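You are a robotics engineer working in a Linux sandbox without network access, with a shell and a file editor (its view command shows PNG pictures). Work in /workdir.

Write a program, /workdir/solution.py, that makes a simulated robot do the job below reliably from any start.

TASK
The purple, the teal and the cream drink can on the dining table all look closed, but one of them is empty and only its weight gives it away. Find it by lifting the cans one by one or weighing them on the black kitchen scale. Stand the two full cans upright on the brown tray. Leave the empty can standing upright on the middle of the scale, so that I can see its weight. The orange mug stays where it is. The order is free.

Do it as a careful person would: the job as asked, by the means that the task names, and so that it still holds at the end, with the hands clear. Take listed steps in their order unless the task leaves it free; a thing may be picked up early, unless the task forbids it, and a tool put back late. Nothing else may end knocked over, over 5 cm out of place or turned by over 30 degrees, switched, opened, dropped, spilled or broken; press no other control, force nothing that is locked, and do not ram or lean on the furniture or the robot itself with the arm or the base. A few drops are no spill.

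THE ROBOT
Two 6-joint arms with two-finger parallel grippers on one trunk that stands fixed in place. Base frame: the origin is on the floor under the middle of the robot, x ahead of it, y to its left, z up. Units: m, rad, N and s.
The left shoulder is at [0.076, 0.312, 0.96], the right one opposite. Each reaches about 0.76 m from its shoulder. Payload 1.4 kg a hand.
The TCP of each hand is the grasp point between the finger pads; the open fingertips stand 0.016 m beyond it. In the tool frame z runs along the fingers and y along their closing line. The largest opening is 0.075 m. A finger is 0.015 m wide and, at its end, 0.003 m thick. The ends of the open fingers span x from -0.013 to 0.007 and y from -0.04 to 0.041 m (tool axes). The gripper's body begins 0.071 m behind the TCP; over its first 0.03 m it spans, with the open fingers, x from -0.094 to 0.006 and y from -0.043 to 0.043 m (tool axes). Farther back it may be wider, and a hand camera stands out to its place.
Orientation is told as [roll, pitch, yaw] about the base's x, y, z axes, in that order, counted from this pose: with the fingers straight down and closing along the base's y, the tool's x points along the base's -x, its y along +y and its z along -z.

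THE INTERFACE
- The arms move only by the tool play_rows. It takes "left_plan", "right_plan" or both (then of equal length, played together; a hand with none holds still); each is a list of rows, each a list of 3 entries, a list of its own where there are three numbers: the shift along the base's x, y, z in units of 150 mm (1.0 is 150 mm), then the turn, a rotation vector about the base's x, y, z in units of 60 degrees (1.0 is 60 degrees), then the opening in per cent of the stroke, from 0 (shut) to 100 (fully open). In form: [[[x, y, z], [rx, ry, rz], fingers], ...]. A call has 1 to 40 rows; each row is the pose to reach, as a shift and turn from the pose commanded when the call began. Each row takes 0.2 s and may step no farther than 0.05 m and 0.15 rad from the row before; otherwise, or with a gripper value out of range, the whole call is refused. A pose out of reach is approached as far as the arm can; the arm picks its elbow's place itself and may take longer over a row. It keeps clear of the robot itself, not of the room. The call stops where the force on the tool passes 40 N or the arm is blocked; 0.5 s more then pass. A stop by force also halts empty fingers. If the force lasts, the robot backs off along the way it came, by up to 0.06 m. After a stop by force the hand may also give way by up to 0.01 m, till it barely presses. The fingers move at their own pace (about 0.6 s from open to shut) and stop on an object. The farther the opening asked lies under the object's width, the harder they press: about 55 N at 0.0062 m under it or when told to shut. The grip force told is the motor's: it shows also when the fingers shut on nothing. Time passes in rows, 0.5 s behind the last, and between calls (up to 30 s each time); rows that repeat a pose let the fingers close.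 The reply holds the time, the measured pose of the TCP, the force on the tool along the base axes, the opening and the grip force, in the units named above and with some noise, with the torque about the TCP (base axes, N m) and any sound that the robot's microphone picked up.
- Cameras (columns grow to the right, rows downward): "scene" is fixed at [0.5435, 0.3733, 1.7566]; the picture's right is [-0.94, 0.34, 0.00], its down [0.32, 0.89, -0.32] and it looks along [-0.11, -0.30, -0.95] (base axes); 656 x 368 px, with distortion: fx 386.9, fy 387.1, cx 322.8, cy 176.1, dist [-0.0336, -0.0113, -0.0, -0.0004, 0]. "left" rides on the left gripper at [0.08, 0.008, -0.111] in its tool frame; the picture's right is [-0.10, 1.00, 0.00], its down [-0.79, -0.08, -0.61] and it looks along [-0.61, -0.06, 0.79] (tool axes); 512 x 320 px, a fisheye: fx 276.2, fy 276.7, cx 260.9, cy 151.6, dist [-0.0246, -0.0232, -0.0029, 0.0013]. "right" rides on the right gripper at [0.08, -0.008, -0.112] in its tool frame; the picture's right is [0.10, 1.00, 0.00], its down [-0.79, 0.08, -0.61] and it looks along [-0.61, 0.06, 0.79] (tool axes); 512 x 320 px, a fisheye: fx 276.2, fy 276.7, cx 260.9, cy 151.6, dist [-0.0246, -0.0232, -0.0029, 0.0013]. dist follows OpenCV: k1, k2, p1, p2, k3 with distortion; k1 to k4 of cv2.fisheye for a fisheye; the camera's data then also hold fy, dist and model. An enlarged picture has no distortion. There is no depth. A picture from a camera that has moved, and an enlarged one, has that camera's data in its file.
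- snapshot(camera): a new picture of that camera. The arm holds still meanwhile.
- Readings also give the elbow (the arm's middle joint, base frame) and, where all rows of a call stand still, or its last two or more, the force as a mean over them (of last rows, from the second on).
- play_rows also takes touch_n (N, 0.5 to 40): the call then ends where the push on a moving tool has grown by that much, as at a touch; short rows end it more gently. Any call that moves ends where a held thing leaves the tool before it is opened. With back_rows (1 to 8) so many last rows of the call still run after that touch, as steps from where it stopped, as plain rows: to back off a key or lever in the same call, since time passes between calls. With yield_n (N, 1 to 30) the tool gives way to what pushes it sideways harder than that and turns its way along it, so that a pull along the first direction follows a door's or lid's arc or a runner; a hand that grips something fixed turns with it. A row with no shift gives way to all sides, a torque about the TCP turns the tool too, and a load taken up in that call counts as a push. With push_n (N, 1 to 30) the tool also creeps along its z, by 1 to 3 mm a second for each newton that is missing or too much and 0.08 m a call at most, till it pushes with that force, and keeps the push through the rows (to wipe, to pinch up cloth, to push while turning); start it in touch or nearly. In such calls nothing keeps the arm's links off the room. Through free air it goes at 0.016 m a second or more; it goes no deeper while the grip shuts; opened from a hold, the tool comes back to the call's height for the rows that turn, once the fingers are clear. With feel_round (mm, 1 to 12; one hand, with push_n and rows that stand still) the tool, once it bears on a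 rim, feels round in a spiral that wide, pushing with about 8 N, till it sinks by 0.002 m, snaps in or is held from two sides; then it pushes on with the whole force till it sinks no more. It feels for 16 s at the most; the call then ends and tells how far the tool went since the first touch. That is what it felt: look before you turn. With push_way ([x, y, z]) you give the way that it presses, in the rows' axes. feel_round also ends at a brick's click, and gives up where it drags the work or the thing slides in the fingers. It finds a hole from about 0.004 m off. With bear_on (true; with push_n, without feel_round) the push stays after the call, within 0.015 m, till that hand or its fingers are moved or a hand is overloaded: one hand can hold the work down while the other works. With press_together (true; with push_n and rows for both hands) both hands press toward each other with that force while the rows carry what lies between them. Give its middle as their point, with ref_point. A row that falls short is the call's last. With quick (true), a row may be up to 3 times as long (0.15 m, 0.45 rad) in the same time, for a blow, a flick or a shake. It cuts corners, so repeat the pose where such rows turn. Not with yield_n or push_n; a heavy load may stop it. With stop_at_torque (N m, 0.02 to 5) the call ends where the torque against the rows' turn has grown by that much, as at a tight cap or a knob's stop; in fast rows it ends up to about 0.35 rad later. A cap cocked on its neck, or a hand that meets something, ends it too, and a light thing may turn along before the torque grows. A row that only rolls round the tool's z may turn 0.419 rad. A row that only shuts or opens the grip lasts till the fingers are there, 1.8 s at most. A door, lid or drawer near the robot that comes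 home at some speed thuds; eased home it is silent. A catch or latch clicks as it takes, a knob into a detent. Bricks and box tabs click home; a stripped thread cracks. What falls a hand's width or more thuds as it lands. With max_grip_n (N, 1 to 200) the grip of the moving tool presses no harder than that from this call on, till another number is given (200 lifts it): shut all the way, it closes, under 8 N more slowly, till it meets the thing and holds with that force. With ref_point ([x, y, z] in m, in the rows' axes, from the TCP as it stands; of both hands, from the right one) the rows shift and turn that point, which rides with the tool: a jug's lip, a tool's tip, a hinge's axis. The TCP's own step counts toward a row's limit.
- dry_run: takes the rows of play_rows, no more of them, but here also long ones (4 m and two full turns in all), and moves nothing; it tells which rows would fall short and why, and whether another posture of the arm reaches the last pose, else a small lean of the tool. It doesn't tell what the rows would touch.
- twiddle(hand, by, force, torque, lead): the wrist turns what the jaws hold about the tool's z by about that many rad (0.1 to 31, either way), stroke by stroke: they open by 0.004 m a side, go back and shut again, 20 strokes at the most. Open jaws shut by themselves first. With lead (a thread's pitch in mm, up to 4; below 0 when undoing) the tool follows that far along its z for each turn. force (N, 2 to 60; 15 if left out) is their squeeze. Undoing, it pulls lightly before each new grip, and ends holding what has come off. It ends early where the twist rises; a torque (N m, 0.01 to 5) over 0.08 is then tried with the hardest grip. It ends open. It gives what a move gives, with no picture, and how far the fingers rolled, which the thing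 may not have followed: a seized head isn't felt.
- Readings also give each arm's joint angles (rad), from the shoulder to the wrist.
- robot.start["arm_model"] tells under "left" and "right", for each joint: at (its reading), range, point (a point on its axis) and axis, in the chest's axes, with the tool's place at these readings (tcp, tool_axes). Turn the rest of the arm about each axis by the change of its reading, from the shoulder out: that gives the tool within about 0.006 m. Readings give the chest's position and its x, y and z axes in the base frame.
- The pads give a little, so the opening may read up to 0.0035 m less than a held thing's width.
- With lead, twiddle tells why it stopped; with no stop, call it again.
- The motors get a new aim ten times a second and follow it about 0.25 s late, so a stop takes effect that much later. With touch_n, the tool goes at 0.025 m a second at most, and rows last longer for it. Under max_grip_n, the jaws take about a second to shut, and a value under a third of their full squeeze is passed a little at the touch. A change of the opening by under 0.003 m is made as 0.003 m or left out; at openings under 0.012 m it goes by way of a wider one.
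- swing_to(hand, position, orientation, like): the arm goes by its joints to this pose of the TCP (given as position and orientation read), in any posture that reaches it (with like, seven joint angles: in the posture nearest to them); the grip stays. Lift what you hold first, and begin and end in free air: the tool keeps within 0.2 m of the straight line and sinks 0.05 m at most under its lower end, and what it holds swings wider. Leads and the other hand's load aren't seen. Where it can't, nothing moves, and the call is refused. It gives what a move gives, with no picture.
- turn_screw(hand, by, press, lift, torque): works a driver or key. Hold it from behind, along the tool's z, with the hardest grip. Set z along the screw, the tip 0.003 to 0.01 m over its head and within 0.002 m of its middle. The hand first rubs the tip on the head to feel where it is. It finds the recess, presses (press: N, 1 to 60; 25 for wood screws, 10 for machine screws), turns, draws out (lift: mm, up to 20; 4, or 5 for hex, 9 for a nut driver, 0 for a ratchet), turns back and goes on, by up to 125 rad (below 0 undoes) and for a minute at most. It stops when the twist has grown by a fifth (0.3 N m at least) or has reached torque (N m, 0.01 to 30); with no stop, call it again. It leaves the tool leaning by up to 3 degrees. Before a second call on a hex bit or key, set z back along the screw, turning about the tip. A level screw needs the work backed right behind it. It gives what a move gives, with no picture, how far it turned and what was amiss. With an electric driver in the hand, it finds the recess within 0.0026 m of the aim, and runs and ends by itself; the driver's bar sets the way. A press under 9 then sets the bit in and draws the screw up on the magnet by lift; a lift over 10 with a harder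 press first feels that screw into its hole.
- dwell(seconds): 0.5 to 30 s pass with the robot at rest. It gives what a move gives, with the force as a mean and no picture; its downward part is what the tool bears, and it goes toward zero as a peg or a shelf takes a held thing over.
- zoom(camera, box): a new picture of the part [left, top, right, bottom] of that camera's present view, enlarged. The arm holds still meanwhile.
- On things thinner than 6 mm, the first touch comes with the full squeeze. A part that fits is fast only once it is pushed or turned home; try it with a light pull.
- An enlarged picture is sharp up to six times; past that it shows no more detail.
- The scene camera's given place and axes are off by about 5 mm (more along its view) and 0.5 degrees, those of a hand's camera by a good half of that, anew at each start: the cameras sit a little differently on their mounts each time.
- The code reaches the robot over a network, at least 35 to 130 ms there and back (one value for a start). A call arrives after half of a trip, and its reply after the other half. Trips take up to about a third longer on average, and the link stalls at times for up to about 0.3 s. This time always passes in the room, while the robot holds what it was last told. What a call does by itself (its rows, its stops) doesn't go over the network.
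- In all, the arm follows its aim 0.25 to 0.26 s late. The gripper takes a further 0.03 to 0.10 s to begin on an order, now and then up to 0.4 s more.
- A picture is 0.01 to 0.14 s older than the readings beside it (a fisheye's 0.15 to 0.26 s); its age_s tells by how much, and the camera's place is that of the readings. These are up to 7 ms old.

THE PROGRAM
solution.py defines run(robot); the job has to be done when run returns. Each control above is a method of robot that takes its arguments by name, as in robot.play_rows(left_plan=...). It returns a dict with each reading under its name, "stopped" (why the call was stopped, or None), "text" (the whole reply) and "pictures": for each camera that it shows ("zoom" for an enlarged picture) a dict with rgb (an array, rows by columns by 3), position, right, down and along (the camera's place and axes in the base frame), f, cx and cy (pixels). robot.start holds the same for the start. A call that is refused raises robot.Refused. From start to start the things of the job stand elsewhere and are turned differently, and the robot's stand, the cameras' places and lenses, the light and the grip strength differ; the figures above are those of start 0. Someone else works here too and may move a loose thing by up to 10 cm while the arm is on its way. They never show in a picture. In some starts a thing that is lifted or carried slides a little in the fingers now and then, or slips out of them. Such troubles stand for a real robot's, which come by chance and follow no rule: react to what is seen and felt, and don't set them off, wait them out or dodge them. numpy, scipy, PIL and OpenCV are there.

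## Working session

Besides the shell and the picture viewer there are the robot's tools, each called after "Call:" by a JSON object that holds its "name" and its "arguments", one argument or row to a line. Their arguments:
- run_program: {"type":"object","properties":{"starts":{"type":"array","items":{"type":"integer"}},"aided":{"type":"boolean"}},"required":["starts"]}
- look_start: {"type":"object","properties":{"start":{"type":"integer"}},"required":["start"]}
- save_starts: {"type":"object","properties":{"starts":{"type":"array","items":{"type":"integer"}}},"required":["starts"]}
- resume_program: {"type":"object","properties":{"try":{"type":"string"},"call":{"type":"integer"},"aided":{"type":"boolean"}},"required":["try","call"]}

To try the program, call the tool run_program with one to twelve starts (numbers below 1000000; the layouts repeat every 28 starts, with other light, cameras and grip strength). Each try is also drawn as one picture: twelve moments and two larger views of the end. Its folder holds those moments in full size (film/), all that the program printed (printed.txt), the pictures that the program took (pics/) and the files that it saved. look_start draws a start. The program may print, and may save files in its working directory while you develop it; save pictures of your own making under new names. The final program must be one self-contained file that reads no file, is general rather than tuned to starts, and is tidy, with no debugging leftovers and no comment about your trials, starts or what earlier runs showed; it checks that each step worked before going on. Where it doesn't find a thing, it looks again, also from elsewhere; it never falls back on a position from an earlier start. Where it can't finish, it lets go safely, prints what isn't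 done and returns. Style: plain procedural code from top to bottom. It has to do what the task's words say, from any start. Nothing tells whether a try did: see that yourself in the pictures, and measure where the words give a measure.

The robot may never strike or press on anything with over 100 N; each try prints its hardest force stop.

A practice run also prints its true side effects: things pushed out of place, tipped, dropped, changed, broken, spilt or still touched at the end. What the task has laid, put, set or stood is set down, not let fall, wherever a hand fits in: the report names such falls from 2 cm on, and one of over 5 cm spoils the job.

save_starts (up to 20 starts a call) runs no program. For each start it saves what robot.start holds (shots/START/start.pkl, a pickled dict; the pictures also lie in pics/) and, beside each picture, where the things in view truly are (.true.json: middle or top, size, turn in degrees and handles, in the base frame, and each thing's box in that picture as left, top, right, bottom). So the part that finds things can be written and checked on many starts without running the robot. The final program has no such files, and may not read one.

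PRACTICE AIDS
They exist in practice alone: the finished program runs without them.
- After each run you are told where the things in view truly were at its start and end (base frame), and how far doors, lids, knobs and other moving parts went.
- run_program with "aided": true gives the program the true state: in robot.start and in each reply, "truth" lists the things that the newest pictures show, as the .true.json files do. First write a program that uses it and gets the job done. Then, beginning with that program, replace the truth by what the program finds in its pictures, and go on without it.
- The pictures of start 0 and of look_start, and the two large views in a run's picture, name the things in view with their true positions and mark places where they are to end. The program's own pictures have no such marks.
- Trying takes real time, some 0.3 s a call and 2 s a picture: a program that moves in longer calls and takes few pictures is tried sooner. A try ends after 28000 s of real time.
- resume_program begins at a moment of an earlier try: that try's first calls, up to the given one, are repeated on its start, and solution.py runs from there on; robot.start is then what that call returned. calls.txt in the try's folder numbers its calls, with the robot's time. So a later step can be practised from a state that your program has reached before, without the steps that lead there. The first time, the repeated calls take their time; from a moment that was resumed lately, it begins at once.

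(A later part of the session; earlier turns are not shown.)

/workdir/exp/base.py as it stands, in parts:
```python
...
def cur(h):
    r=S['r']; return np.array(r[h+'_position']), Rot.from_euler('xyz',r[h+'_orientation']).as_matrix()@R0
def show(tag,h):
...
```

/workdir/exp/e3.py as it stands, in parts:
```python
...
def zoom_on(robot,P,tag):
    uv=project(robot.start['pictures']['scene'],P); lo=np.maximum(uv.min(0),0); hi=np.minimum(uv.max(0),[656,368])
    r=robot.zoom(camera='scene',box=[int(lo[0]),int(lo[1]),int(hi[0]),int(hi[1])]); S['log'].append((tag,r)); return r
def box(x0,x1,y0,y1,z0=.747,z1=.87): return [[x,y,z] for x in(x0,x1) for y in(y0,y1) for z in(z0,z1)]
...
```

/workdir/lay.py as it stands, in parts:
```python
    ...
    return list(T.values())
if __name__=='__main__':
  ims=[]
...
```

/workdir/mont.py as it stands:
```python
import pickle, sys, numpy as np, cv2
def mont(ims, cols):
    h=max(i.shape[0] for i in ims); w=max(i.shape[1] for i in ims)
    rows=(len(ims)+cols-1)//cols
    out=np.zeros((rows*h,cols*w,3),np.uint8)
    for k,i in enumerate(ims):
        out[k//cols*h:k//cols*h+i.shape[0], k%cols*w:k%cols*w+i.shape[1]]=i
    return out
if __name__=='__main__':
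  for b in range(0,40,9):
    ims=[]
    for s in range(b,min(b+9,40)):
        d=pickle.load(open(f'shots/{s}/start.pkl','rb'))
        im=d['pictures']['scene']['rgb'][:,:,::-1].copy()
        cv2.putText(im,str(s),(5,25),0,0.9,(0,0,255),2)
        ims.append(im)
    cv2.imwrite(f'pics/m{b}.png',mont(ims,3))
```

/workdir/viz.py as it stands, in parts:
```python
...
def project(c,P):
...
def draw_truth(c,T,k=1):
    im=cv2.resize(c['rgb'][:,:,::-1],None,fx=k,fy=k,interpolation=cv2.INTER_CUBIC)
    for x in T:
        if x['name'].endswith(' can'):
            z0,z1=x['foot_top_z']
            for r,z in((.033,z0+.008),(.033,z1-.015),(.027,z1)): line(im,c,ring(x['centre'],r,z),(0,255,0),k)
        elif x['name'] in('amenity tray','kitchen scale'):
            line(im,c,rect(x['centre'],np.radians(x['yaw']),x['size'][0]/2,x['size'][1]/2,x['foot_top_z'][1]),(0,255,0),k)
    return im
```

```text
high t 33.9 [0.3086, 0.0423, 0.9878] [0.019, -1.004, 0.923] F [-2.0, -1.3, -0.4] T [0.12, -0.06, -0.07] w 0.075 0.0 None []
     err [ 0.0036 -0.002   0.009 ] [ 1.1705 -0.124  -0.7637]
look t 35.1 [0.3056, 0.0452, 0.9294] [0.007, -0.982, 0.949] F [0.4, -1.2, 2.5] T [-0.02, 0.06, 0.0] w 0.075 0.1 None []
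     err [0.0006 0.0009 0.0006] [-0.0691  0.3222  0.1467]
 t 36.2 [0.3056, 0.0434, 0.9799] [0.005, -0.969, 0.949] F [-0.2, -1.2, -4.5] T [0.09, -0.08, -0.02] w 0.075 0.1 None []
park t 40.2 [0.2193, -0.5176, 1.0247] [0.006, -0.316, -0.878] F [-1.6, 3.9, -4.9] T [-0.03, -0.06, 0.02] w 0.075 0.0 None []
     err [-0.0007  0.0024  0.0047] [-0.5053 -0.8321  1.3647]

start 22: the program ran to its end; ended at 38 s after 31 calls; force stops 0; side effects: none; picture: runs/005_start22/film.png
truly, at the start (base frame, m): drink can middle [0.347, 0.104, 0.808], turned 33.0 degrees; amenity tray middle [0.606, 0.166, 0.758], turned -26.0 degrees; drink can middle [0.324, -0.167, 0.808], turned 63.0 degrees; empty can middle [0.387, -0.011, 0.808], turned 147.0 degrees; kitchen scale pan top [0.58, -0.131, 0.765], turned 180.0 degrees; kitchen scale tare button middle [0.525, -0.027, 0.766], slid to -0.0 (shut 0.0, open 0.002); kitchen scale middle [0.58, -0.113, 0.756], turned 180.0 degrees
truly, at the end (base frame, m): drink can middle [0.347, 0.104, 0.808], turned 33.0 degrees; amenity tray middle [0.606, 0.166, 0.758], turned -26.0 degrees; drink can middle [0.324, -0.167, 0.808], turned 63.0 degrees; empty can middle [0.387, -0.011, 0.808], turned 147.0 degrees; kitchen scale pan top [0.58, -0.131, 0.765], turned 180.0 degrees
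truly, parts that move: kitchen scale tare button slides from 0 (shut) to 2 (open) mm: -0 at the start, -0 to -0 on the way, -0 at the end
, 0.04] w 0.075 0.1 None []
     err [ 0.0027 -0.0029  0.0072] [-0.5679 -0.8308  0.0828]
 t 13.8 [0.3528, 0.0202, 0.9826] [0.005, -0.96, -0.768] F [0.0, 1.1, -2.6] T [-0.08, -0.04, -0.03] w 0.075 0.0 None []
high t 15.2 [0.3017, -0.1222, 0.9814] [-0.002, -0.943, -1.049] F [-2.8, 6.7, -2.7] T [-0.07, -0.03, -0.06] w 0.075 0.0 None []
     err [0.0023 0.0013 0.0065] [-0.7459 -0.347   0.3245]
look t 16.5 [0.3001, -0.1248, 0.9291] [-0.007, -0.932, -1.052] F [-2.5, 3.3, 0.1] T [-0.04, -0.05, 0.08] w 0.075 0.1 None []
     err [ 0.0007 -0.0013  0.0042] [-0.2832  0.1147 -0.0767]
 t 17.5 [0.2967, -0.1237, 0.9766] [-0.005, -0.909, -1.059] F [-1.0, 2.6, -3.0] T [-0.1, -0.04, 0.03] w 0.075 0.1 None []
park t 21.5 [0.2182, 0.5157, 1.0257] [-0.002, -0.318, 0.888] F [-2.6, -4.5, -4.8] T [0.03, -0.06, -0.03] w 0.075 0.0 None []
     err [-0.0018 -0.0043  0.0057] [ 0.7356 -0.731  -0.7224]
high t 24.4 [0.2816, -0.191, 0.9625] [0.01, -0.494, 0.468] F [-0.8, -1.2, 0.0] T [0.02, 0.1, 0.11] w 0.075 0.1 None []
     err [ 0.0023 -0.0015 -0.0025] [0.4585 0.2112 0.3476]
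look t 25.6 [0.283, -0.1896, 0.9186] [0.0, -0.508, 0.473] F [0.3, -1.1, 2.4] T [0.0, 0.06, 0.1] w 0.075 0.1 None []
     err [ 0.0037 -0.0001  0.0036] [ 0.3713 -0.7313  0.3625]
 t 26.6 [0.2817, -0.191, 0.972] [0.0, -0.496, 0.473] F [-0.8, -0.8, -3.3] T [0.01, -0.09, 0.08] w 0.075 0.0 None []
high t 28.0 [0.3464, -0.0466, 0.9678] [0.0, -0.647, 0.714] F [-3.0, -3.6, -2.4] T [0.01, 0.05, -0.04] w 0.075 0.0 None []
     err [-0.0031 -0.0025  0.0028] [-0.3309  0.3782 -0.5608]
look t 29.1 [0.354, -0.0398, 0.921] [0.0, -0.672, 0.723] F [0.3, 0.3, 2.6] T [-0.07, 0.11, -0.06] w 0.075 0.1 None []
     err [0.0045 0.0043 0.006 ] [ 0.6155 -0.697  -0.0451]
 t 30.2 [0.3539, -0.0402, 0.9722] [-0.002, -0.657, 0.724] F [-0.4, 0.0, -2.6] T [0.08, -0.07, 0.02] w 0.075 0.1 None []
high t 31.6 [0.3189, 0.0631, 0.9907] [0.011, -1.007, 0.944] F [1.1, 0.6, 3.5] T [-0.11, 0.12, 0.02] w 0.075 0.1 None []
     err [ 0.0009 -0.0001  0.0119] [ 1.1656 -0.4148  0.0063]
look t 32.9 [0.3169, 0.064, 0.9267] [0.0, -0.984, 0.955] F [1.6, 0.0, 1.2] T [-0.04, 0.08, 0.01] w 0.075 0.1 None []
     err [-0.0011  0.0008 -0.0021] [-0.1052  0.0746  0.1073]
 t 33.9 [0.3164, 0.0618, 0.9761] [-0.009, -0.967, 0.965] F [-0.4, -0.3, -3.0] T [0.13, -0.06, -0.01] w 0.075 0.1 None []
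park t 37.9 [0.2198, -0.5151, 1.025] [0.006, -0.311, -0.889] F [-2.2, 3.9, -3.6] T [-0.01, -0.09, 0.03] w 0.075 0.1 None []
     err [-0.0002  0.0049  0.005 ] [-0.2863 -0.6502  0.7336]

start 24: the program ran to its end; ended at 39 s after 31 calls; force stops 0; side effects: none; picture: runs/005_start24/film.png
truly, at the start (base frame, m): drink can middle [0.308, 0.189, 0.808], turned 169.0 degrees; amenity tray middle [0.656, 0.171, 0.758], turned -169.0 degrees; drink can middle [0.375, -0.154, 0.808], turned 2.0 degrees; empty can middle [0.382, 0.021, 0.808], turned -107.0 degrees; kitchen scale pan top [0.58, -0.081, 0.765], turned 180.0 degrees; kitchen scale tare button middle [0.525, 0.023, 0.766], slid to -0.0 (shut 0.0, open 0.002); kitchen scale middle [0.58, -0.063, 0.756], turned 180.0 degrees
truly, at the end (base frame, m): drink can middle [0.351, 0.147, 0.808], turned 169.0 degrees; amenity tray middle [0.656, 0.171, 0.758], turned -169.0 degrees; drink can middle [0.375, -0.154, 0.808], turned 2.0 degrees; empty can middle [0.382, 0.021, 0.808], turned -107.0 degrees; kitchen scale pan top [0.58, -0.081, 0.765], turned 180.0 degrees
truly, parts that move: kitchen scale tare button slides from 0 (shut) to 2 (open) mm: -0 at the start, -0 to -0 on the way, -0 at the end
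    err [ 0.0047 -0.0045  0.0079] [-0.6052 -0.9418 -0.0518]
 t 14.2 [0.3469, 0.0503, 0.9837] [0.005, -0.964, -0.721] F [-0.7, 1.8, -4.2] T [-0.09, -0.03, -0.02] w 0.0749 0.0 None []
high t 15.6 [0.3461, -0.1117, 0.9881] [-0.003, -0.997, -0.956] F [-3.8, 6.8, -2.8] T [-0.06, -0.07, -0.02] w 0.0749 0.1 None []
     err [-0.0004  0.0012  0.0095] [-0.7189 -0.3881  0.3274]
look t 16.8 [0.3471, -0.1154, 0.9332] [0.0, -0.988, -0.969] F [-0.1, 0.4, 1.3] T [0.07, 0.03, 0.03] w 0.0749 0.0 None []
     err [ 0.0006 -0.0025  0.0046] [-0.2435 -0.1681 -0.2738]
 t 17.9 [0.347, -0.1147, 0.9785] [0.0, -0.965, -0.971] F [-0.3, 0.6, -3.0] T [-0.08, -0.02, 0.01] w 0.0749 0.1 None []
park t 21.9 [0.2215, 0.5158, 1.0267] [-0.005, -0.318, 0.888] F [-1.8, -5.5, -4.3] T [0.05, -0.04, 0.04] w 0.0749 0.0 None []
     err [ 0.0015 -0.0042  0.0067] [ 0.6331 -0.8587 -0.7747]
high t 24.8 [0.3318, -0.1768, 0.9632] [0.014, -0.504, 0.424] F [0.8, 1.2, 0.3] T [0.0, 0.14, -0.04] w 0.0749 0.0 None []
     err [ 0.0022 -0.0018 -0.0018] [ 0.4968  0.5998 -0.1845]
look t 26.0 [0.3328, -0.1735, 0.9201] [-0.001, -0.527, 0.44] F [0.2, 0.8, 1.5] T [0.0, 0.07, 0.0] w 0.0749 0.0 None []
     err [0.0032 0.0015 0.0051] [ 0.3692 -0.908   0.3144]
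 t 27.1 [0.3307, -0.1732, 0.9736] [-0.003, -0.511, 0.447] F [-0.5, -0.8, -3.8] T [0.06, -0.07, 0.06] w 0.0749 0.1 None []
high t 28.5 [0.346, -0.0176, 0.9675] [0.001, -0.657, 0.772] F [-3.0, -3.1, -1.5] T [-0.05, 0.07, -0.09] w 0.0749 0.0 None []
     err [-0.0006 -0.0033  0.0025] [ 0.0818 -0.0183 -0.6436]
look t 29.6 [0.3482, -0.0115, 0.9216] [-0.004, -0.672, 0.787] F [0.7, -0.3, 2.0] T [-0.03, 0.02, -0.03] w 0.0749 0.0 None []
     err [0.0016 0.0028 0.0066] [ 0.5299 -0.7852  0.0397]
 t 30.7 [0.3484, -0.0135, 0.9709] [-0.004, -0.653, 0.787] F [-1.8, -1.9, -3.6] T [0.06, -0.07, -0.03] w 0.0749 0.0 None []
high t 32.1 [0.2838, 0.1428, 0.9832] [0.003, -0.986, 1.098] F [-2.6, -6.4, -2.1] T [-0.04, 0.05, -0.05] w 0.0749 0.0 None []
     err [-0.0016 -0.0016  0.0044] [ 0.0303  0.091  -0.0537]
look t 33.3 [0.2865, 0.1503, 0.9364] [0.005, -1.005, 1.098] F [-0.5, 0.2, 1.6] T [-0.07, 0.04, -0.07] w 0.0749 0.0 None []
     err [0.0011 0.0059 0.0076] [ 1.028  -0.3487  0.0433]
 t 34.3 [0.2872, 0.1481, 0.9829] [0.002, -0.988, 1.101] F [0.0, 0.0, -3.4] T [0.1, -0.04, -0.05] w 0.0749 0.0 None []
park t 38.5 [0.2199, -0.5186, 1.025] [0.0, -0.311, -0.882] F [-2.7, 5.6, -5.5] T [-0.06, -0.09, 0.11] w 0.0749 0.0 None []
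     err [-0.0001  0.0014  0.005 ] [-0.4902 -0.3962  1.0313]
```

```bash
cd /workdir; python3 - <<'E'
from viz import *
ims=[]
for s in (0,4,5,7,10,15,16,24):
    L=pickle.load(open(f'runs/005_start{s}/log.pkl','rb'))
    row=[]
    for tag,r in L:
        if tag.startswith('look '):
            c=r['pictures'][tag.split()[1]]; im=c['rgb'][::-1,::-1,::-1][130:,96:416].copy(); cv2.putText(im,f'{s} {tag[5:]}',(3,15),0,.5,(0,0,255),1); row.append(im)
    while len(row)<6: row.append(row[0]*0)
    ims+=row
cv2.imwrite('pics/a.png',mont(ims,6))
E
```

```text
(no output)
```

View /workdir/pics/a.png

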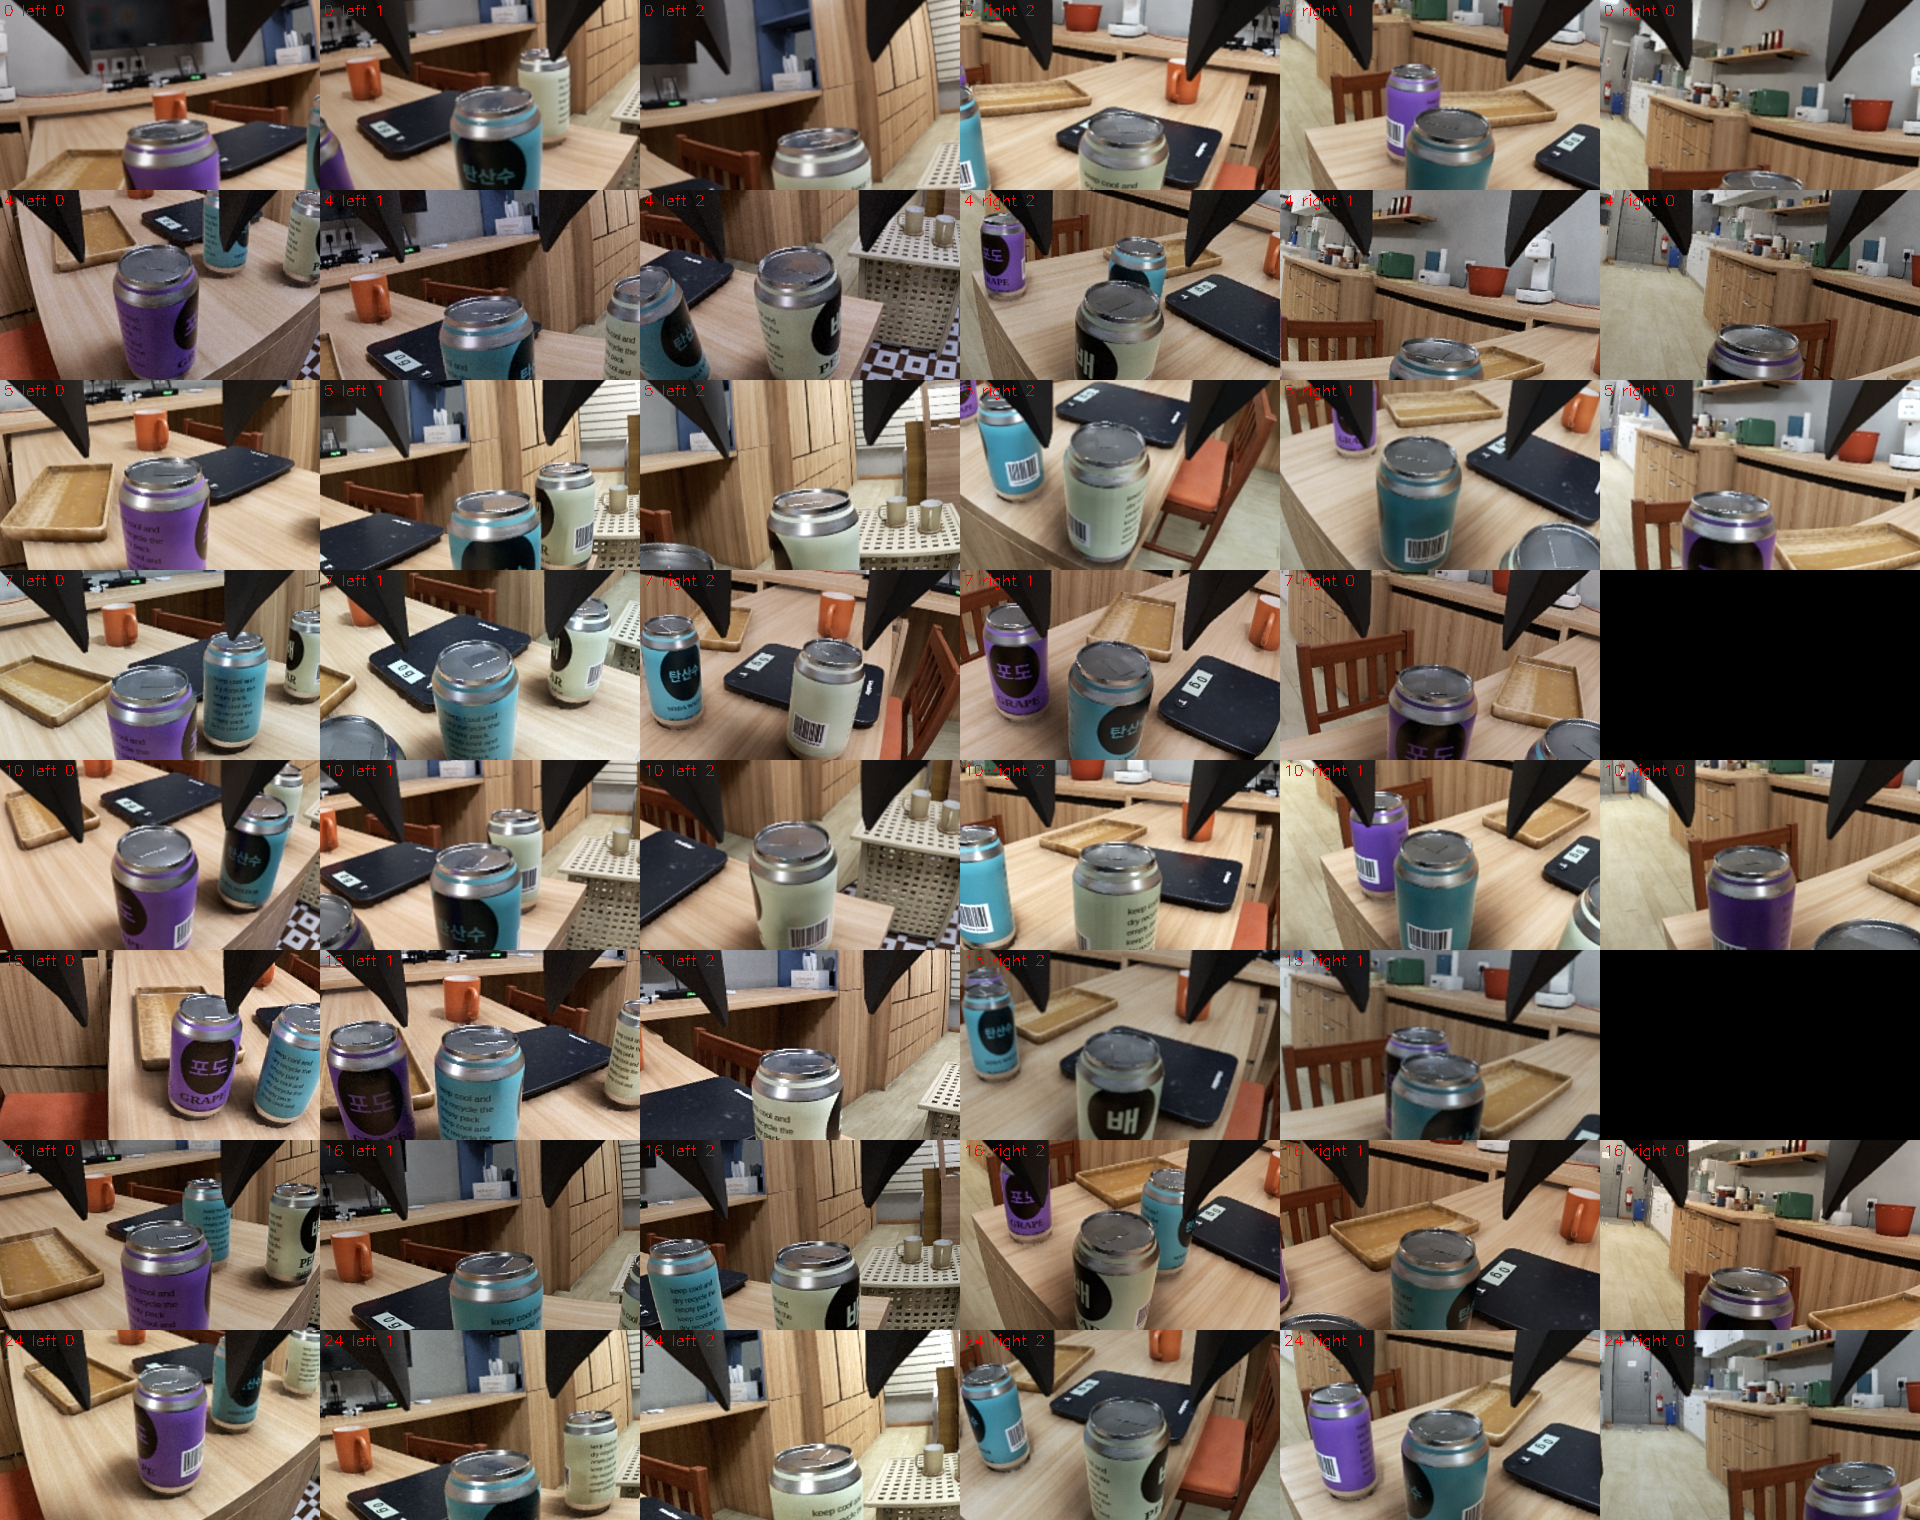

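```bash
cd /workdir; python3 - <<'E'
from viz import *
def virt(c,P,f=900,W=420,H=640):
    a=np.array(P)-c['position']; a[2]=0; a/=np.linalg.norm(a); r=np.cross(a,[0,0,1.]); d=np.array([0,0,-1.])
    D=np.linalg.norm((np.array(P)-c['position'])[:2])
    xx,zz=np.meshgrid((np.arange(W)-W/2)*.00025,(np.arange(H)-60)*.00025)
    Q=np.array(P)+xx[...,None]*r+zz[...,None]*d
    uv=project(c,Q).astype(np.float32); return cv2.remap(c['rgb'][:,:,::-1].copy(),uv[...,0].copy(),uv[...,1].copy(),cv2.INTER_CUBIC)
ims=[]
for s,tg,box in((7,'look left 0',(280,170,400,320)),(5,'look left 1',(280,190,400,320)),(24,'look left 0',(210,150,330,320))):
    L=pickle.load(open(f'runs/005_start{s}/log.pkl','rb'))
    for tag,r in L:
        if tag==tg:
            im=r['pictures']['left']['rgb'][::-1,::-1,::-1][box[1]:box[3],box[0]:box[2]]; ims.append(cv2.resize(im,None,fx=4,fy=4,interpolation=cv2.INTER_CUBIC))
im=cv2.imread('runs/003_start0/pics/012_zoom.png')[::-1,::-1][330:,190:380]; ims.append(cv2.resize(im,None,fx=3,fy=3,interpolation=cv2.INTER_CUBIC))
cv2.imwrite('pics/a.png',np.hstack([mont([i,np.zeros((680,1,3),np.uint8)],2)[:,:i.shape[1]] for i in ims]))
E
```

```text
(no output)
```

View /workdir/pics/a.png

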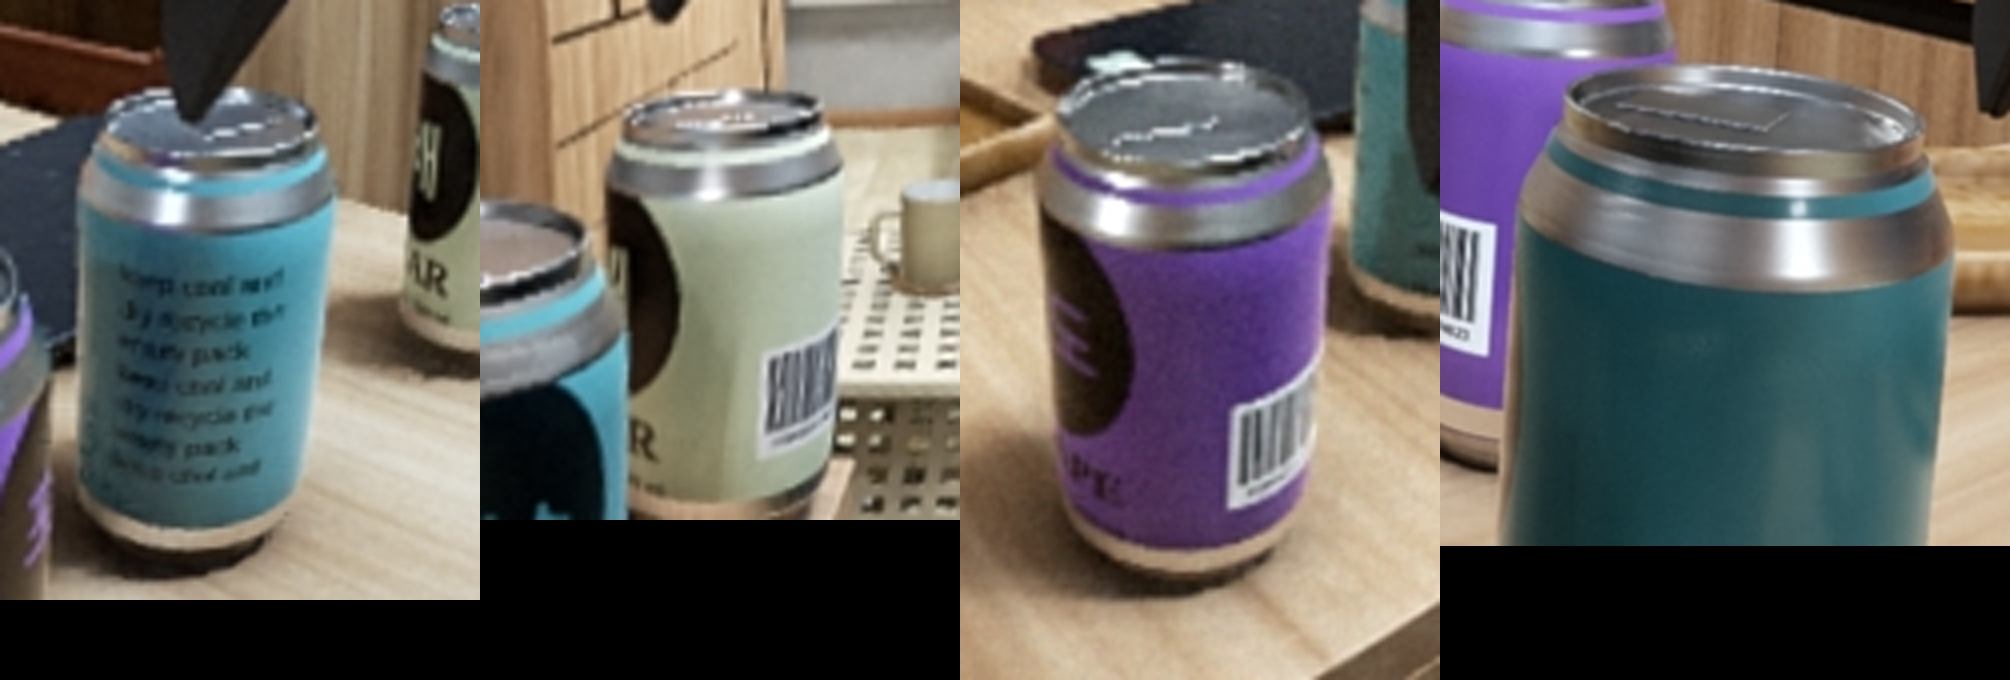

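```bash
cd /workdir; cat > per.py <<'E'
import numpy as np, cv2
from scipy.spatial.transform import Rotation
UP=np.array([0.,0,1])
def rot(v): return Rotation.from_rotvec(v).as_matrix()
def project(cam,points):
    d=np.asarray(points,float)-cam['position']; x,y,z=d@cam['right'],d@cam['down'],d@cam['along']
    if cam.get('model')=='fisheye':
        r=np.maximum(np.hypot(x,y),1e-9); a=np.minimum(np.arctan2(r,z),1.4); k=cam['dist']
        s=a*(1+k[0]*a**2+k[1]*a**4+k[2]*a**6+k[3]*a**8)/r
    else:
        z=np.maximum(z,1e-3); s=1/z
        if cam.get('model')=='radial':
            r2=np.minimum((x*x+y*y)/z**2,1.6); k=cam['dist']; s=s*(1+k[0]*r2+k[1]*r2**2+k[4]*r2**3)
    return np.stack([cam['cx']+cam['f']*x*s,cam['cy']+cam.get('fy',cam['f'])*y*s],-1)
def sample(image,uv):
    flat=np.asarray(uv,np.float32).reshape(-1,uv.shape[-2],2)
    out=cv2.remap(image,flat,None,cv2.INTER_LINEAR,borderMode=cv2.BORDER_CONSTANT,borderValue=0)
    return out.reshape(uv.shape[:-1]+image.shape[2:])
def edges(rgb,blur=.8):
    """per pixel: squared colour gradient, and its two doubled-angle components"""
    lab=cv2.cvtColor(rgb.astype(np.float32)/255,cv2.COLOR_RGB2Lab)*np.float32([1,2,2])
    lab=cv2.GaussianBlur(lab,(0,0),blur)
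    gx,gy=cv2.Sobel(lab,-1,1,0)/8,cv2.Sobel(lab,-1,0,1)/8
    xx,yy,xy=(gx*gx).sum(-1),(gy*gy).sum(-1),(gx*gy).sum(-1)
    return np.dstack([xx+yy,xx-yy,2*xy])
def directions(field,floor): return field[...,1:]/(field[...,:1]+floor**2)
def moved(cam,x,pivot):
    R=rot(x[3:6]); c=dict(cam); c['position']=pivot+R@(cam['position']-pivot)+x[:3]
    for k in('right','down','along'): c[k]=R@cam[k]
    return c
CAN_R,CAN_H,LID_R=.033,.122,.0273
def arc(centre,radius,angles):
    c,s=np.cos(angles),np.sin(angles)
    return centre+radius*np.c_[c,s,0*c],np.c_[-s,c,0*c]
RINGS=((0.0,.0273),(.0052,.0280),(.0085,.0297),(.017,.033),(.106,.033))
def can_outline(top,eye):
    d=eye-top; bearing=np.arctan2(d[1],d[0]); graze=np.arccos(min(CAN_R/np.hypot(*d[:2]),1))
    parts=[arc(top,LID_R,bearing+np.linspace(0,2*np.pi,40,endpoint=False))]
    for (depth,radius),n in zip(RINGS[2:],(10,20,14)):
        parts.append(arc(top-depth*UP,radius,bearing+np.linspace(-.85,.85,n)*graze))
    for side in(-1,1):
        out=np.array([np.cos(bearing+side*graze),np.sin(bearing+side*graze),0])
        depth=np.linspace(.018,.105,36)[:,None]
        parts.append((top+CAN_R*out-depth*UP,np.tile(UP,(36,1))))
        depth=np.linspace(.006,.015,4)[:,None]
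        parts.append((top+(CAN_R-(.017-depth)*.42)*out-depth*UP,np.tile(UP-.42*out,(4,1))))
    return np.vstack([p for p,_ in parts]),np.vstack([t for _,t in parts])
def box_outline(centre,yaw,half,corner=.012,step=.006):
    axes=np.array([[np.cos(yaw),np.sin(yaw),0],[-np.sin(yaw),np.cos(yaw),0]]); P=[];T=[]
    for k in(0,1):
        s=np.arange(corner-half[k],half[k]-corner+1e-6,step)[:,None]
        for side in(-1,1): P.append(centre+s*axes[k]+side*half[1-k]*axes[1-k]); T.append(np.tile(axes[k],(len(s),1)))
    return np.vstack(P),np.vstack(T)
def trace(cam,outline):
    P,T=outline; uv=project(cam,P); t=project(cam,P+1e-4*T)-uv; t/=np.maximum(np.linalg.norm(t,axis=-1,keepdims=True),1e-12)
    return uv,np.stack([-t[:,1],t[:,0]],-1)
def doubled(n): return np.stack([n[:,0]**2-n[:,1]**2,2*n[:,0]*n[:,1]],-1)
def inside(cam,uv,m=2): 
    h,w=cam['rgb'].shape[:2]; return (uv[...,0]>m)&(uv[...,0]<w-1-m)&(uv[...,1]>m)&(uv[...,1]<h-1-m)
def snap_to_edges(field,curve,x,sigma,reaches,use=None,noise=2.):
    """Gauss-Newton: pull curve(x) onto the nearest edges; sigma is the spread of the prior about zero"""
    x=np.array(x,float)
    for reach in reaches:
        uv,n=curve(x); offs=np.arange(-reach,reach+.01,.5)
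        f=sample(field,uv[:,None]+offs[None,:,None]*n[:,None])
        along=np.maximum((f[...,1:]*doubled(n)[:,None]).sum(-1),0)
        peak=np.zeros_like(along); peak[:,1:-1]=(along[:,1:-1]>=along[:,:-2])&(along[:,1:-1]>along[:,2:])
        value=peak*along/(f[...,0]+4)*(1+.25*np.log1p(along/9))*np.exp(-.5*(offs/(.7*reach))**2)
        k=np.clip(value.argmax(1),1,len(offs)-2); i=np.arange(len(k)); w=value[i,k]
        a,b,c=(np.sqrt(along[i,k+j]) for j in(-1,0,1))
        r=offs[k]+.25*np.clip((c-a)/np.maximum(2*b-a-c,1e-6),-1,1)
        if use is not None: w=w*use(uv)
        J=np.stack([((curve(x+1e-3*s*e)[0]-uv)*n).sum(-1)/1e-3 for s,e in zip(sigma,np.eye(len(x)))],-1)
        step=np.zeros(len(x))
        for _ in range(4):
            v=w/(1+((r-J@step)/(.25*reach+.2))**2)/noise**2
            step=np.linalg.solve(J.T@(v[:,None]*J)+np.eye(len(x)),J.T@(v*r)-x/sigma)
        x+=step*sigma
    return x
E
cat > errfit.py <<'E'
import pickle,sys
from per import *
from viz import mont,draw_truth
np.set_printoptions(precision=1,suppress=True,linewidth=170)
R0=np.diag([-1.,1,-1])
def find(cam,top,pivot,extra=None):
    field=edges(cam['rgb']); dirs=cv2.GaussianBlur(directions(field,2.),(0,0),.8)
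    view=top-cam['position']; D=np.linalg.norm(view); view/=D
    side=np.cross(view,UP); side/=np.linalg.norm(side)
    out=can_outline(top,cam['position'])
    sh=np.stack(np.meshgrid(np.arange(-56,57,2.),np.arange(-56,57,2.)),-1).reshape(-1,2); C=[]
    for dd in np.arange(-.024,.025,.008):
      for roll in(-.07,0,.07):
        for el in(-.06,0,.06):
            c=moved(cam,np.r_[view*dd,0,0,0],top); c=moved(c,np.r_[0,0,0,view*roll+side*el],top)
            uv,n=trace(c,out)
            s=(sample(dirs,uv[None]+sh[:,None])*doubled(n)).sum((1,2))
            k=s.argmax(); C.append((s[k],c,sh[k]))
    C.sort(key=lambda c:-c[0]); best=None
    for s,c,d in C[:6]:
        uv0=project(c,top)
        # turn the camera about itself to give that shift
        J=np.stack([(project(moved(c,np.r_[0,0,0,a*1e-3],c['position']),top)-uv0)/1e-3 for a in(c['right'],c['down'])],-1)
        a=np.linalg.solve(J,d); c=moved(c,np.r_[0,0,0,a[0]*c['right']+a[1]*c['down']],c['position'])
        M=lambda k:np.c_[k['right'],k['down'],k['along']]
        w=Rotation.from_matrix(M(c)@np.linalg.inv(M(cam))).as_rotvec(); t=c['position']-pivot-rot(w)@(cam['position']-pivot)
        sig=np.r_[[.015]*3,[.07]*3]
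        curve=lambda x:trace(moved(cam,x,pivot),can_outline(top,moved(cam,x,pivot)['position']))
        x=snap_to_edges(field,curve,np.r_[t,w],sig,(5,4,3,2,2),lambda uv:inside(cam,uv))
        uv,n=curve(x); sc=(sample(directions(field,2.),uv[None])[0]*doubled(n)).sum()
        if best is None or sc>best[0]: best=(sc,x,inside(cam,uv).sum())
    return best,field
if __name__=='__main__':
  ims=[];DATA=[]
  for s in (0,2,4,5,7,8,10,12,15,16,22,24):
    L=pickle.load(open(f'runs/005_start{s}/log.pkl','rb')); TT={}
    for tag,r in L:
        if tag=='look': prev=r
        if tag=='scene': T0=r['truth']; cans0=sorted([np.array(x['centre']) for x in T0 if x['name'].endswith(' can')],key=lambda c:-c[1])
        if not tag.startswith('look '): continue
        _,h,k=tag.split(); cam=r['pictures'][h]; T=r['truth']
        cans=[np.array(x['centre']) for x in T if x['name'].endswith(' can')]
        if not cans: continue
        tgt=min(cans,key=lambda c:np.linalg.norm(c-cans0[int(k)])); top=tgt+.061*UP; p=np.array(prev[h+'_position'])
        (sc,x,n),field=find(cam,top,p)
        def full(x):
            c=moved(cam,x,p); O=[can_outline(k+.061*UP,c['position']) for k in cans]
            for t in T:
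                if t['name'] in('amenity tray','kitchen scale'):
                    O.append(box_outline(np.r_[t['centre'][:2],t['foot_top_z'][1]],np.radians(t['yaw']),np.array(t['size'][:2])/2-.002,.015))
            return trace(c,(np.vstack([o[0] for o in O]),np.vstack([o[1] for o in O])))
        x2=snap_to_edges(field,full,x,np.r_[[.015]*3,[.07]*3],(12,10,8,6,5,4,3,2,2),lambda uv:inside(cam,uv))
        R=Rotation.from_euler('xyz',prev[h+'_orientation']).as_matrix()@R0; yaw=prev[h+'_orientation'][2]; Y=rot([0,0,yaw])
        print(s,h,k,'tilt %2.0f'%-np.degrees(prev[h+'_orientation'][1]),'sc %3.0f/%d'%(sc,n),'| t(rad,tan,z)',Y.T@x[:3]*1e3,'w(tool)',np.degrees(R.T@x[3:]),'| full',Y.T@x2[:3]*1e3,np.degrees(R.T@x2[3:]))
        DATA.append(dict(s=s,h=h,q=prev[h+'_joint angles'],p=p,R=R,x=x,x2=x2,sc=sc,n=n))
        im=cv2.resize(cam['rgb'][:,:,::-1],None,fx=1,fy=1)
        for u in full(x2)[0]: cv2.circle(im,tuple(np.round(u).astype(int)),0,(0,255,0))
        ims.append(im[::-1,::-1][130:,96:416].copy()); cv2.putText(ims[-1],f'{s} {h} {k}',(3,15),0,.5,(0,0,255),1)
  pickle.dump(DATA,open('errdata.pkl','wb'))
  cv2.imwrite('pics/a.png',mont(ims[:36],6))
E
time python3 errfit.py | head -47
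```

```text
0 left 0 tilt 60 sc  84/100 | t(rad,tan,z) [  2.7   7.3 -10.8] w(tool) [-0.9  2.2  0.7] | full [  3.2   7.4 -10.8] [-1.   2.4  0.2]
0 left 1 tilt 49 sc 108/129 | t(rad,tan,z) [-0.4 12.7 -9. ] w(tool) [-1.6  4.4  0.7] | full [  0.6  11.9 -11.4] [-1.7  2.5  0.4]
0 left 2 tilt 63 sc  76/94 | t(rad,tan,z) [  3.2  13.  -14.8] w(tool) [-1.2  2.9  0.7] | full [  2.9  11.9 -14.9] [-2.3  2.8  0.3]
0 right 2 tilt 42 sc  89/110 | t(rad,tan,z) [ 2.7  7.9 12.1] w(tool) [-0.6 -0.6 -0. ] | full [-2.   6.3 11.3] [-2.1 -3.9 -1.5]
0 right 1 tilt 41 sc  96/113 | t(rad,tan,z) [-2.6 12.9 11. ] w(tool) [-1.1 -3.2 -0. ] | full [-2.1 12.1 10. ] [-2.  -3.4 -1.7]
0 right 0 tilt 61 sc  35/120 | t(rad,tan,z) [-18.5 -44.7 -24.1] w(tool) [2.1 6.  1.2] | full [-20.6 -44.3 -26.2] [3.1 5.7 3. ]
2 left 0 tilt 30 sc 140/164 | t(rad,tan,z) [ 2.2  8.4 -9. ] w(tool) [ 1.3  4.1 -1.3] | full [  2.2   7.6 -10.3] [ 0.8  3.  -1.6]
2 left 1 tilt 54 sc  92/116 | t(rad,tan,z) [ -1.7  11.  -11.7] w(tool) [-0.1  4.5 -1. ] | full [  2.6  10.9 -14.8] [ 0.6  3.4 -1.1]
2 left 2 tilt 49 sc  98/127 | t(rad,tan,z) [  2.   12.2 -17. ] w(tool) [ 0.4  3.3 -1.6] | full [  2.3  12.5 -16.7] [ 0.8  3.7 -0.9]
2 right 2 tilt 34 sc 109/129 | t(rad,tan,z) [2.9 3.2 6.2] w(tool) [ 2.1 -2.  -1.7] | full [4.4 2.6 5.5] [ 1.7 -1.7 -2. ]
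2 right 1 tilt 39 sc 106/126 | t(rad,tan,z) [3.7 6.4 6. ] w(tool) [ 2.2 -1.6 -2.3] | full [5.1 4.9 4.9] [ 1.3 -1.8 -2.7]
2 right 0 tilt 59 sc  48/57 | t(rad,tan,z) [2.8 3.7 6.9] w(tool) [ 1.2 -0.3 -2.4] | full [2.2 3.9 6.4] [ 1.  -0.9 -3.1]
4 left 0 tilt 30 sc 138/159 | t(rad,tan,z) [-0.7 -0.7 -3.4] w(tool) [-0.5  1.5  0.4] | full [ 0.   1.6 -5.3] [0.7 0.4 3.2]
4 left 1 tilt 52 sc  94/110 | t(rad,tan,z) [ 1.1  3.5 -7.2] w(tool) [-1.3  2.   1.3] | full [ 1.   5.  -7.7] [0.6 1.2 3.4]
4 left 2 tilt 32 sc 126/155 | t(rad,tan,z) [-1.9  3.9 -7.2] w(tool) [-1.2  2.1  0.5] | full [-1.8  6.8 -8. ] [0.6 1.4 3.4]
4 right 2 tilt 34 sc 100/130 | t(rad,tan,z) [0.9 7.1 6.2] w(tool) [ 0.7 -2.1 -1. ] | full [1.5 7.2 5. ] [ 0.6 -2.5 -2.1]
4 right 1 tilt 58 sc  53/66 | t(rad,tan,z) [-1.1  9.3  9.8] w(tool) [ 0.6 -2.2 -2. ] | full [-3.1  9.6 10.2] [ 0.7 -2.4 -2.2]
4 right 0 tilt 53 sc  69/82 | t(rad,tan,z) [1.9 8.2 4.1] w(tool) [ 0.8 -2.1 -1.9] | full [1.8 8.6 4. ] [ 0.9 -2.1 -2.2]
5 left 0 tilt 45 sc 111/136 | t(rad,tan,z) [-2.1  6.5 -6.8] w(tool) [ 0.2  1.8 -0.8] | full [ 0.7  6.4 -8.1] [ 0.1  1.9 -1. ]
5 left 1 tilt 56 sc  89/108 | t(rad,tan,z) [ -1.7  10.2 -11.9] w(tool) [-0.4  2.1 -0.5] | full [ -1.   10.5 -12. ] [-0.2  2.3 -0.6]
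5 left 2 tilt 57 sc  84/110 | t(rad,tan,z) [ -3.8  11.3 -14.1] w(tool) [-0.4  2.7 -0.6] | full [ -3.8  11.  -14.1] [-0.7  2.7 -0.8]
5 right 2 tilt 28 sc 129/164 | t(rad,tan,z) [-1.1 -6.9 -6.7] w(tool) [ 1.2  3.9 -0.2] | full [-2.2 -5.7 -5.7] [1.8 4.  0.5]
5 right 1 tilt 33 sc 134/159 | t(rad,tan,z) [ -6.8 -11.3  -4.5] w(tool) [ 1.3  4.9 -0.1] | full [-4.2 -9.8 -6.9] [ 2.1  4.4 -0.1]
5 right 0 tilt 59 sc  89/107 | t(rad,tan,z) [ -4.2 -13.2 -15.5] w(tool) [ 1.1  5.1 -0.3] | full [ -5.  -11.7 -15.7] [2.4 4.8 0.4]
7 left 0 tilt 40 sc  94/123 | t(rad,tan,z) [ 0.5 -0.8  7. ] w(tool) [0.  0.8 0. ] | full [2.7 0.6 3.1] [ 0.9 -1.2  1.6]
7 left 1 tilt 30 sc 128/151 | t(rad,tan,z) [4.4 0.  2. ] w(tool) [-0.1  0.4  0. ] | full [4.5 1.  0.2] [ 0.7 -1.   1.5]
7 right 2 tilt 36 sc 133/160 | t(rad,tan,z) [ 7.2 -2.9  4.7] w(tool) [ 1.6 -0.5 -1.1] | full [-2.5  1.3  7.5] [ 2.4 -1.4 -1.4]
7 right 1 tilt 29 sc 129/151 | t(rad,tan,z) [-0.6  1.6  4. ] w(tool) [ 2.2 -1.8 -1.3] | full [0.3 1.8 4. ] [ 2.3 -1.2 -1. ]
7 right 0 tilt 41 sc 104/124 | t(rad,tan,z) [-1.3  2.9  5.4] w(tool) [ 1.7 -0.4 -1.7] | full [-0.9  3.5  4.1] [ 2.3 -1.2 -1.2]
8 left 0 tilt 30 sc 131/157 | t(rad,tan,z) [-6.3  1.4 -1.3] w(tool) [ 0.3  1.9 -0.3] | full [-5.9  1.8 -0.9] [0.5 2.3 0.2]
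8 left 1 tilt 34 sc 137/155 | t(rad,tan,z) [-4.4  5.1 -3.6] w(tool) [-0.2  2.9 -0.2] | full [-3.9  6.2 -5.5] [0.5 1.5 0.8]
8 left 2 tilt 43 sc 116/145 | t(rad,tan,z) [-7.7  5.3 -8.7] w(tool) [-0.7  2.1  0.2] | full [-6.   6.5 -9.4] [0.1 2.3 0.9]
8 right 2 tilt 28 sc 130/164 | t(rad,tan,z) [-3.5 -9.7 -8.6] w(tool) [-0.4  3.4  0.9] | full [-3.2 -9.2 -8.2] [-0.1  3.9  1.3]
8 right 1 tilt 62 sc  91/106 | t(rad,tan,z) [ -3.1 -12.8 -18.8] w(tool) [0.4 4.5 1. ] | full [ -3.  -13.2 -18.7] [0.1 4.7 1. ]
8 right 0 tilt 48 sc 129/147 | t(rad,tan,z) [-12.3 -18.1 -17.8] w(tool) [0.5 5.  1.1] | full [-12.4 -17.7 -17.8] [0.8 5.  1.1]
10 left 0 tilt 29 sc 134/153 | t(rad,tan,z) [ 1.9  0.5 -1.7] w(tool) [ 1.2  0.7 -0.7] | full [ 2.2 -0.2 -2.3] [ 0.8  0.2 -1.6]
10 left 1 tilt 45 sc 114/131 | t(rad,tan,z) [ 1.1  1.5 -2.1] w(tool) [ 0.8  2.  -0.9] | full [ 1.8  1.2 -3.9] [ 0.6  0.6 -1.2]
10 left 2 tilt 33 sc 125/152 | t(rad,tan,z) [ 0.7  0.4 -5.9] w(tool) [ 0.8  1.3 -0.6] | full [ 1.1  0.1 -6.2] [ 0.6  1.4 -0.9]
10 right 2 tilt 45 sc 110/133 | t(rad,tan,z) [-4.4 -2.  -1.8] w(tool) [-2.3  1.2  2.5] | full [-3.3  0.9 -2.6] [-0.2  0.9  4.5]
10 right 1 tilt 35 sc 132/151 | t(rad,tan,z) [-5.8 -2.4 -1.9] w(tool) [-2.1  1.9  1.6] | full [-6.4  1.6 -2.3] [0.2 1.3 4.4]
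10 right 0 tilt 45 sc 114/133 | t(rad,tan,z) [-8.9 -3.2 -2.3] w(tool) [-1.6  2.8  1.8] | full [-7.9 -0.2 -4. ] [0.6 1.7 4.4]
12 left 0 tilt 40 sc 128/152 | t(rad,tan,z) [-5.3  8.5 -9.4] w(tool) [-0.9  4.6  0.1] | full [-6.1 10.2 -9.5] [0.1 3.9 1.6]
12 left 1 tilt 46 sc 108/143 | t(rad,tan,z) [ -9.2  10.9 -11.8] w(tool) [-1.6  4.7  0.7] | full [ -8.7  12.8 -12.3] [-0.1  4.3  1.9]
12 left 2 tilt 51 sc 108/139 | t(rad,tan,z) [-12.9  12.2 -13.7] w(tool) [-1.5  5.8  0.6] | full [-12.7  13.2 -16. ] [-0.4  3.9  2.4]
12 right 2 tilt 34 sc 109/151 | t(rad,tan,z) [-5.3 -3.7  0.4] w(tool) [-1.2  1.8  1.1] | full [-3.6 -1.4 -1.3] [0.3 1.5 2. ]
12 right 1 tilt 47 sc  85/121 | t(rad,tan,z) [-4.3 -3.6 -3.9] w(tool) [-0.7  1.7  1.1] | full [-4.9 -2.2 -3.6] [0.4 1.6 2.1]
12 right 0 tilt 60 sc  76/97 | t(rad,tan,z) [-6.2 -2.9 -5. ] w(tool) [-0.6  2.5  1.4] | full [-5.2 -2.4 -6.4] [-0.3  1.6  1.7]Exception ignored on flushing sys.stdout:
BrokenPipeError: [Errno 32] Broken pipe

real	1m0.772s
user	0m59.724s
sys	0m4.917s
```

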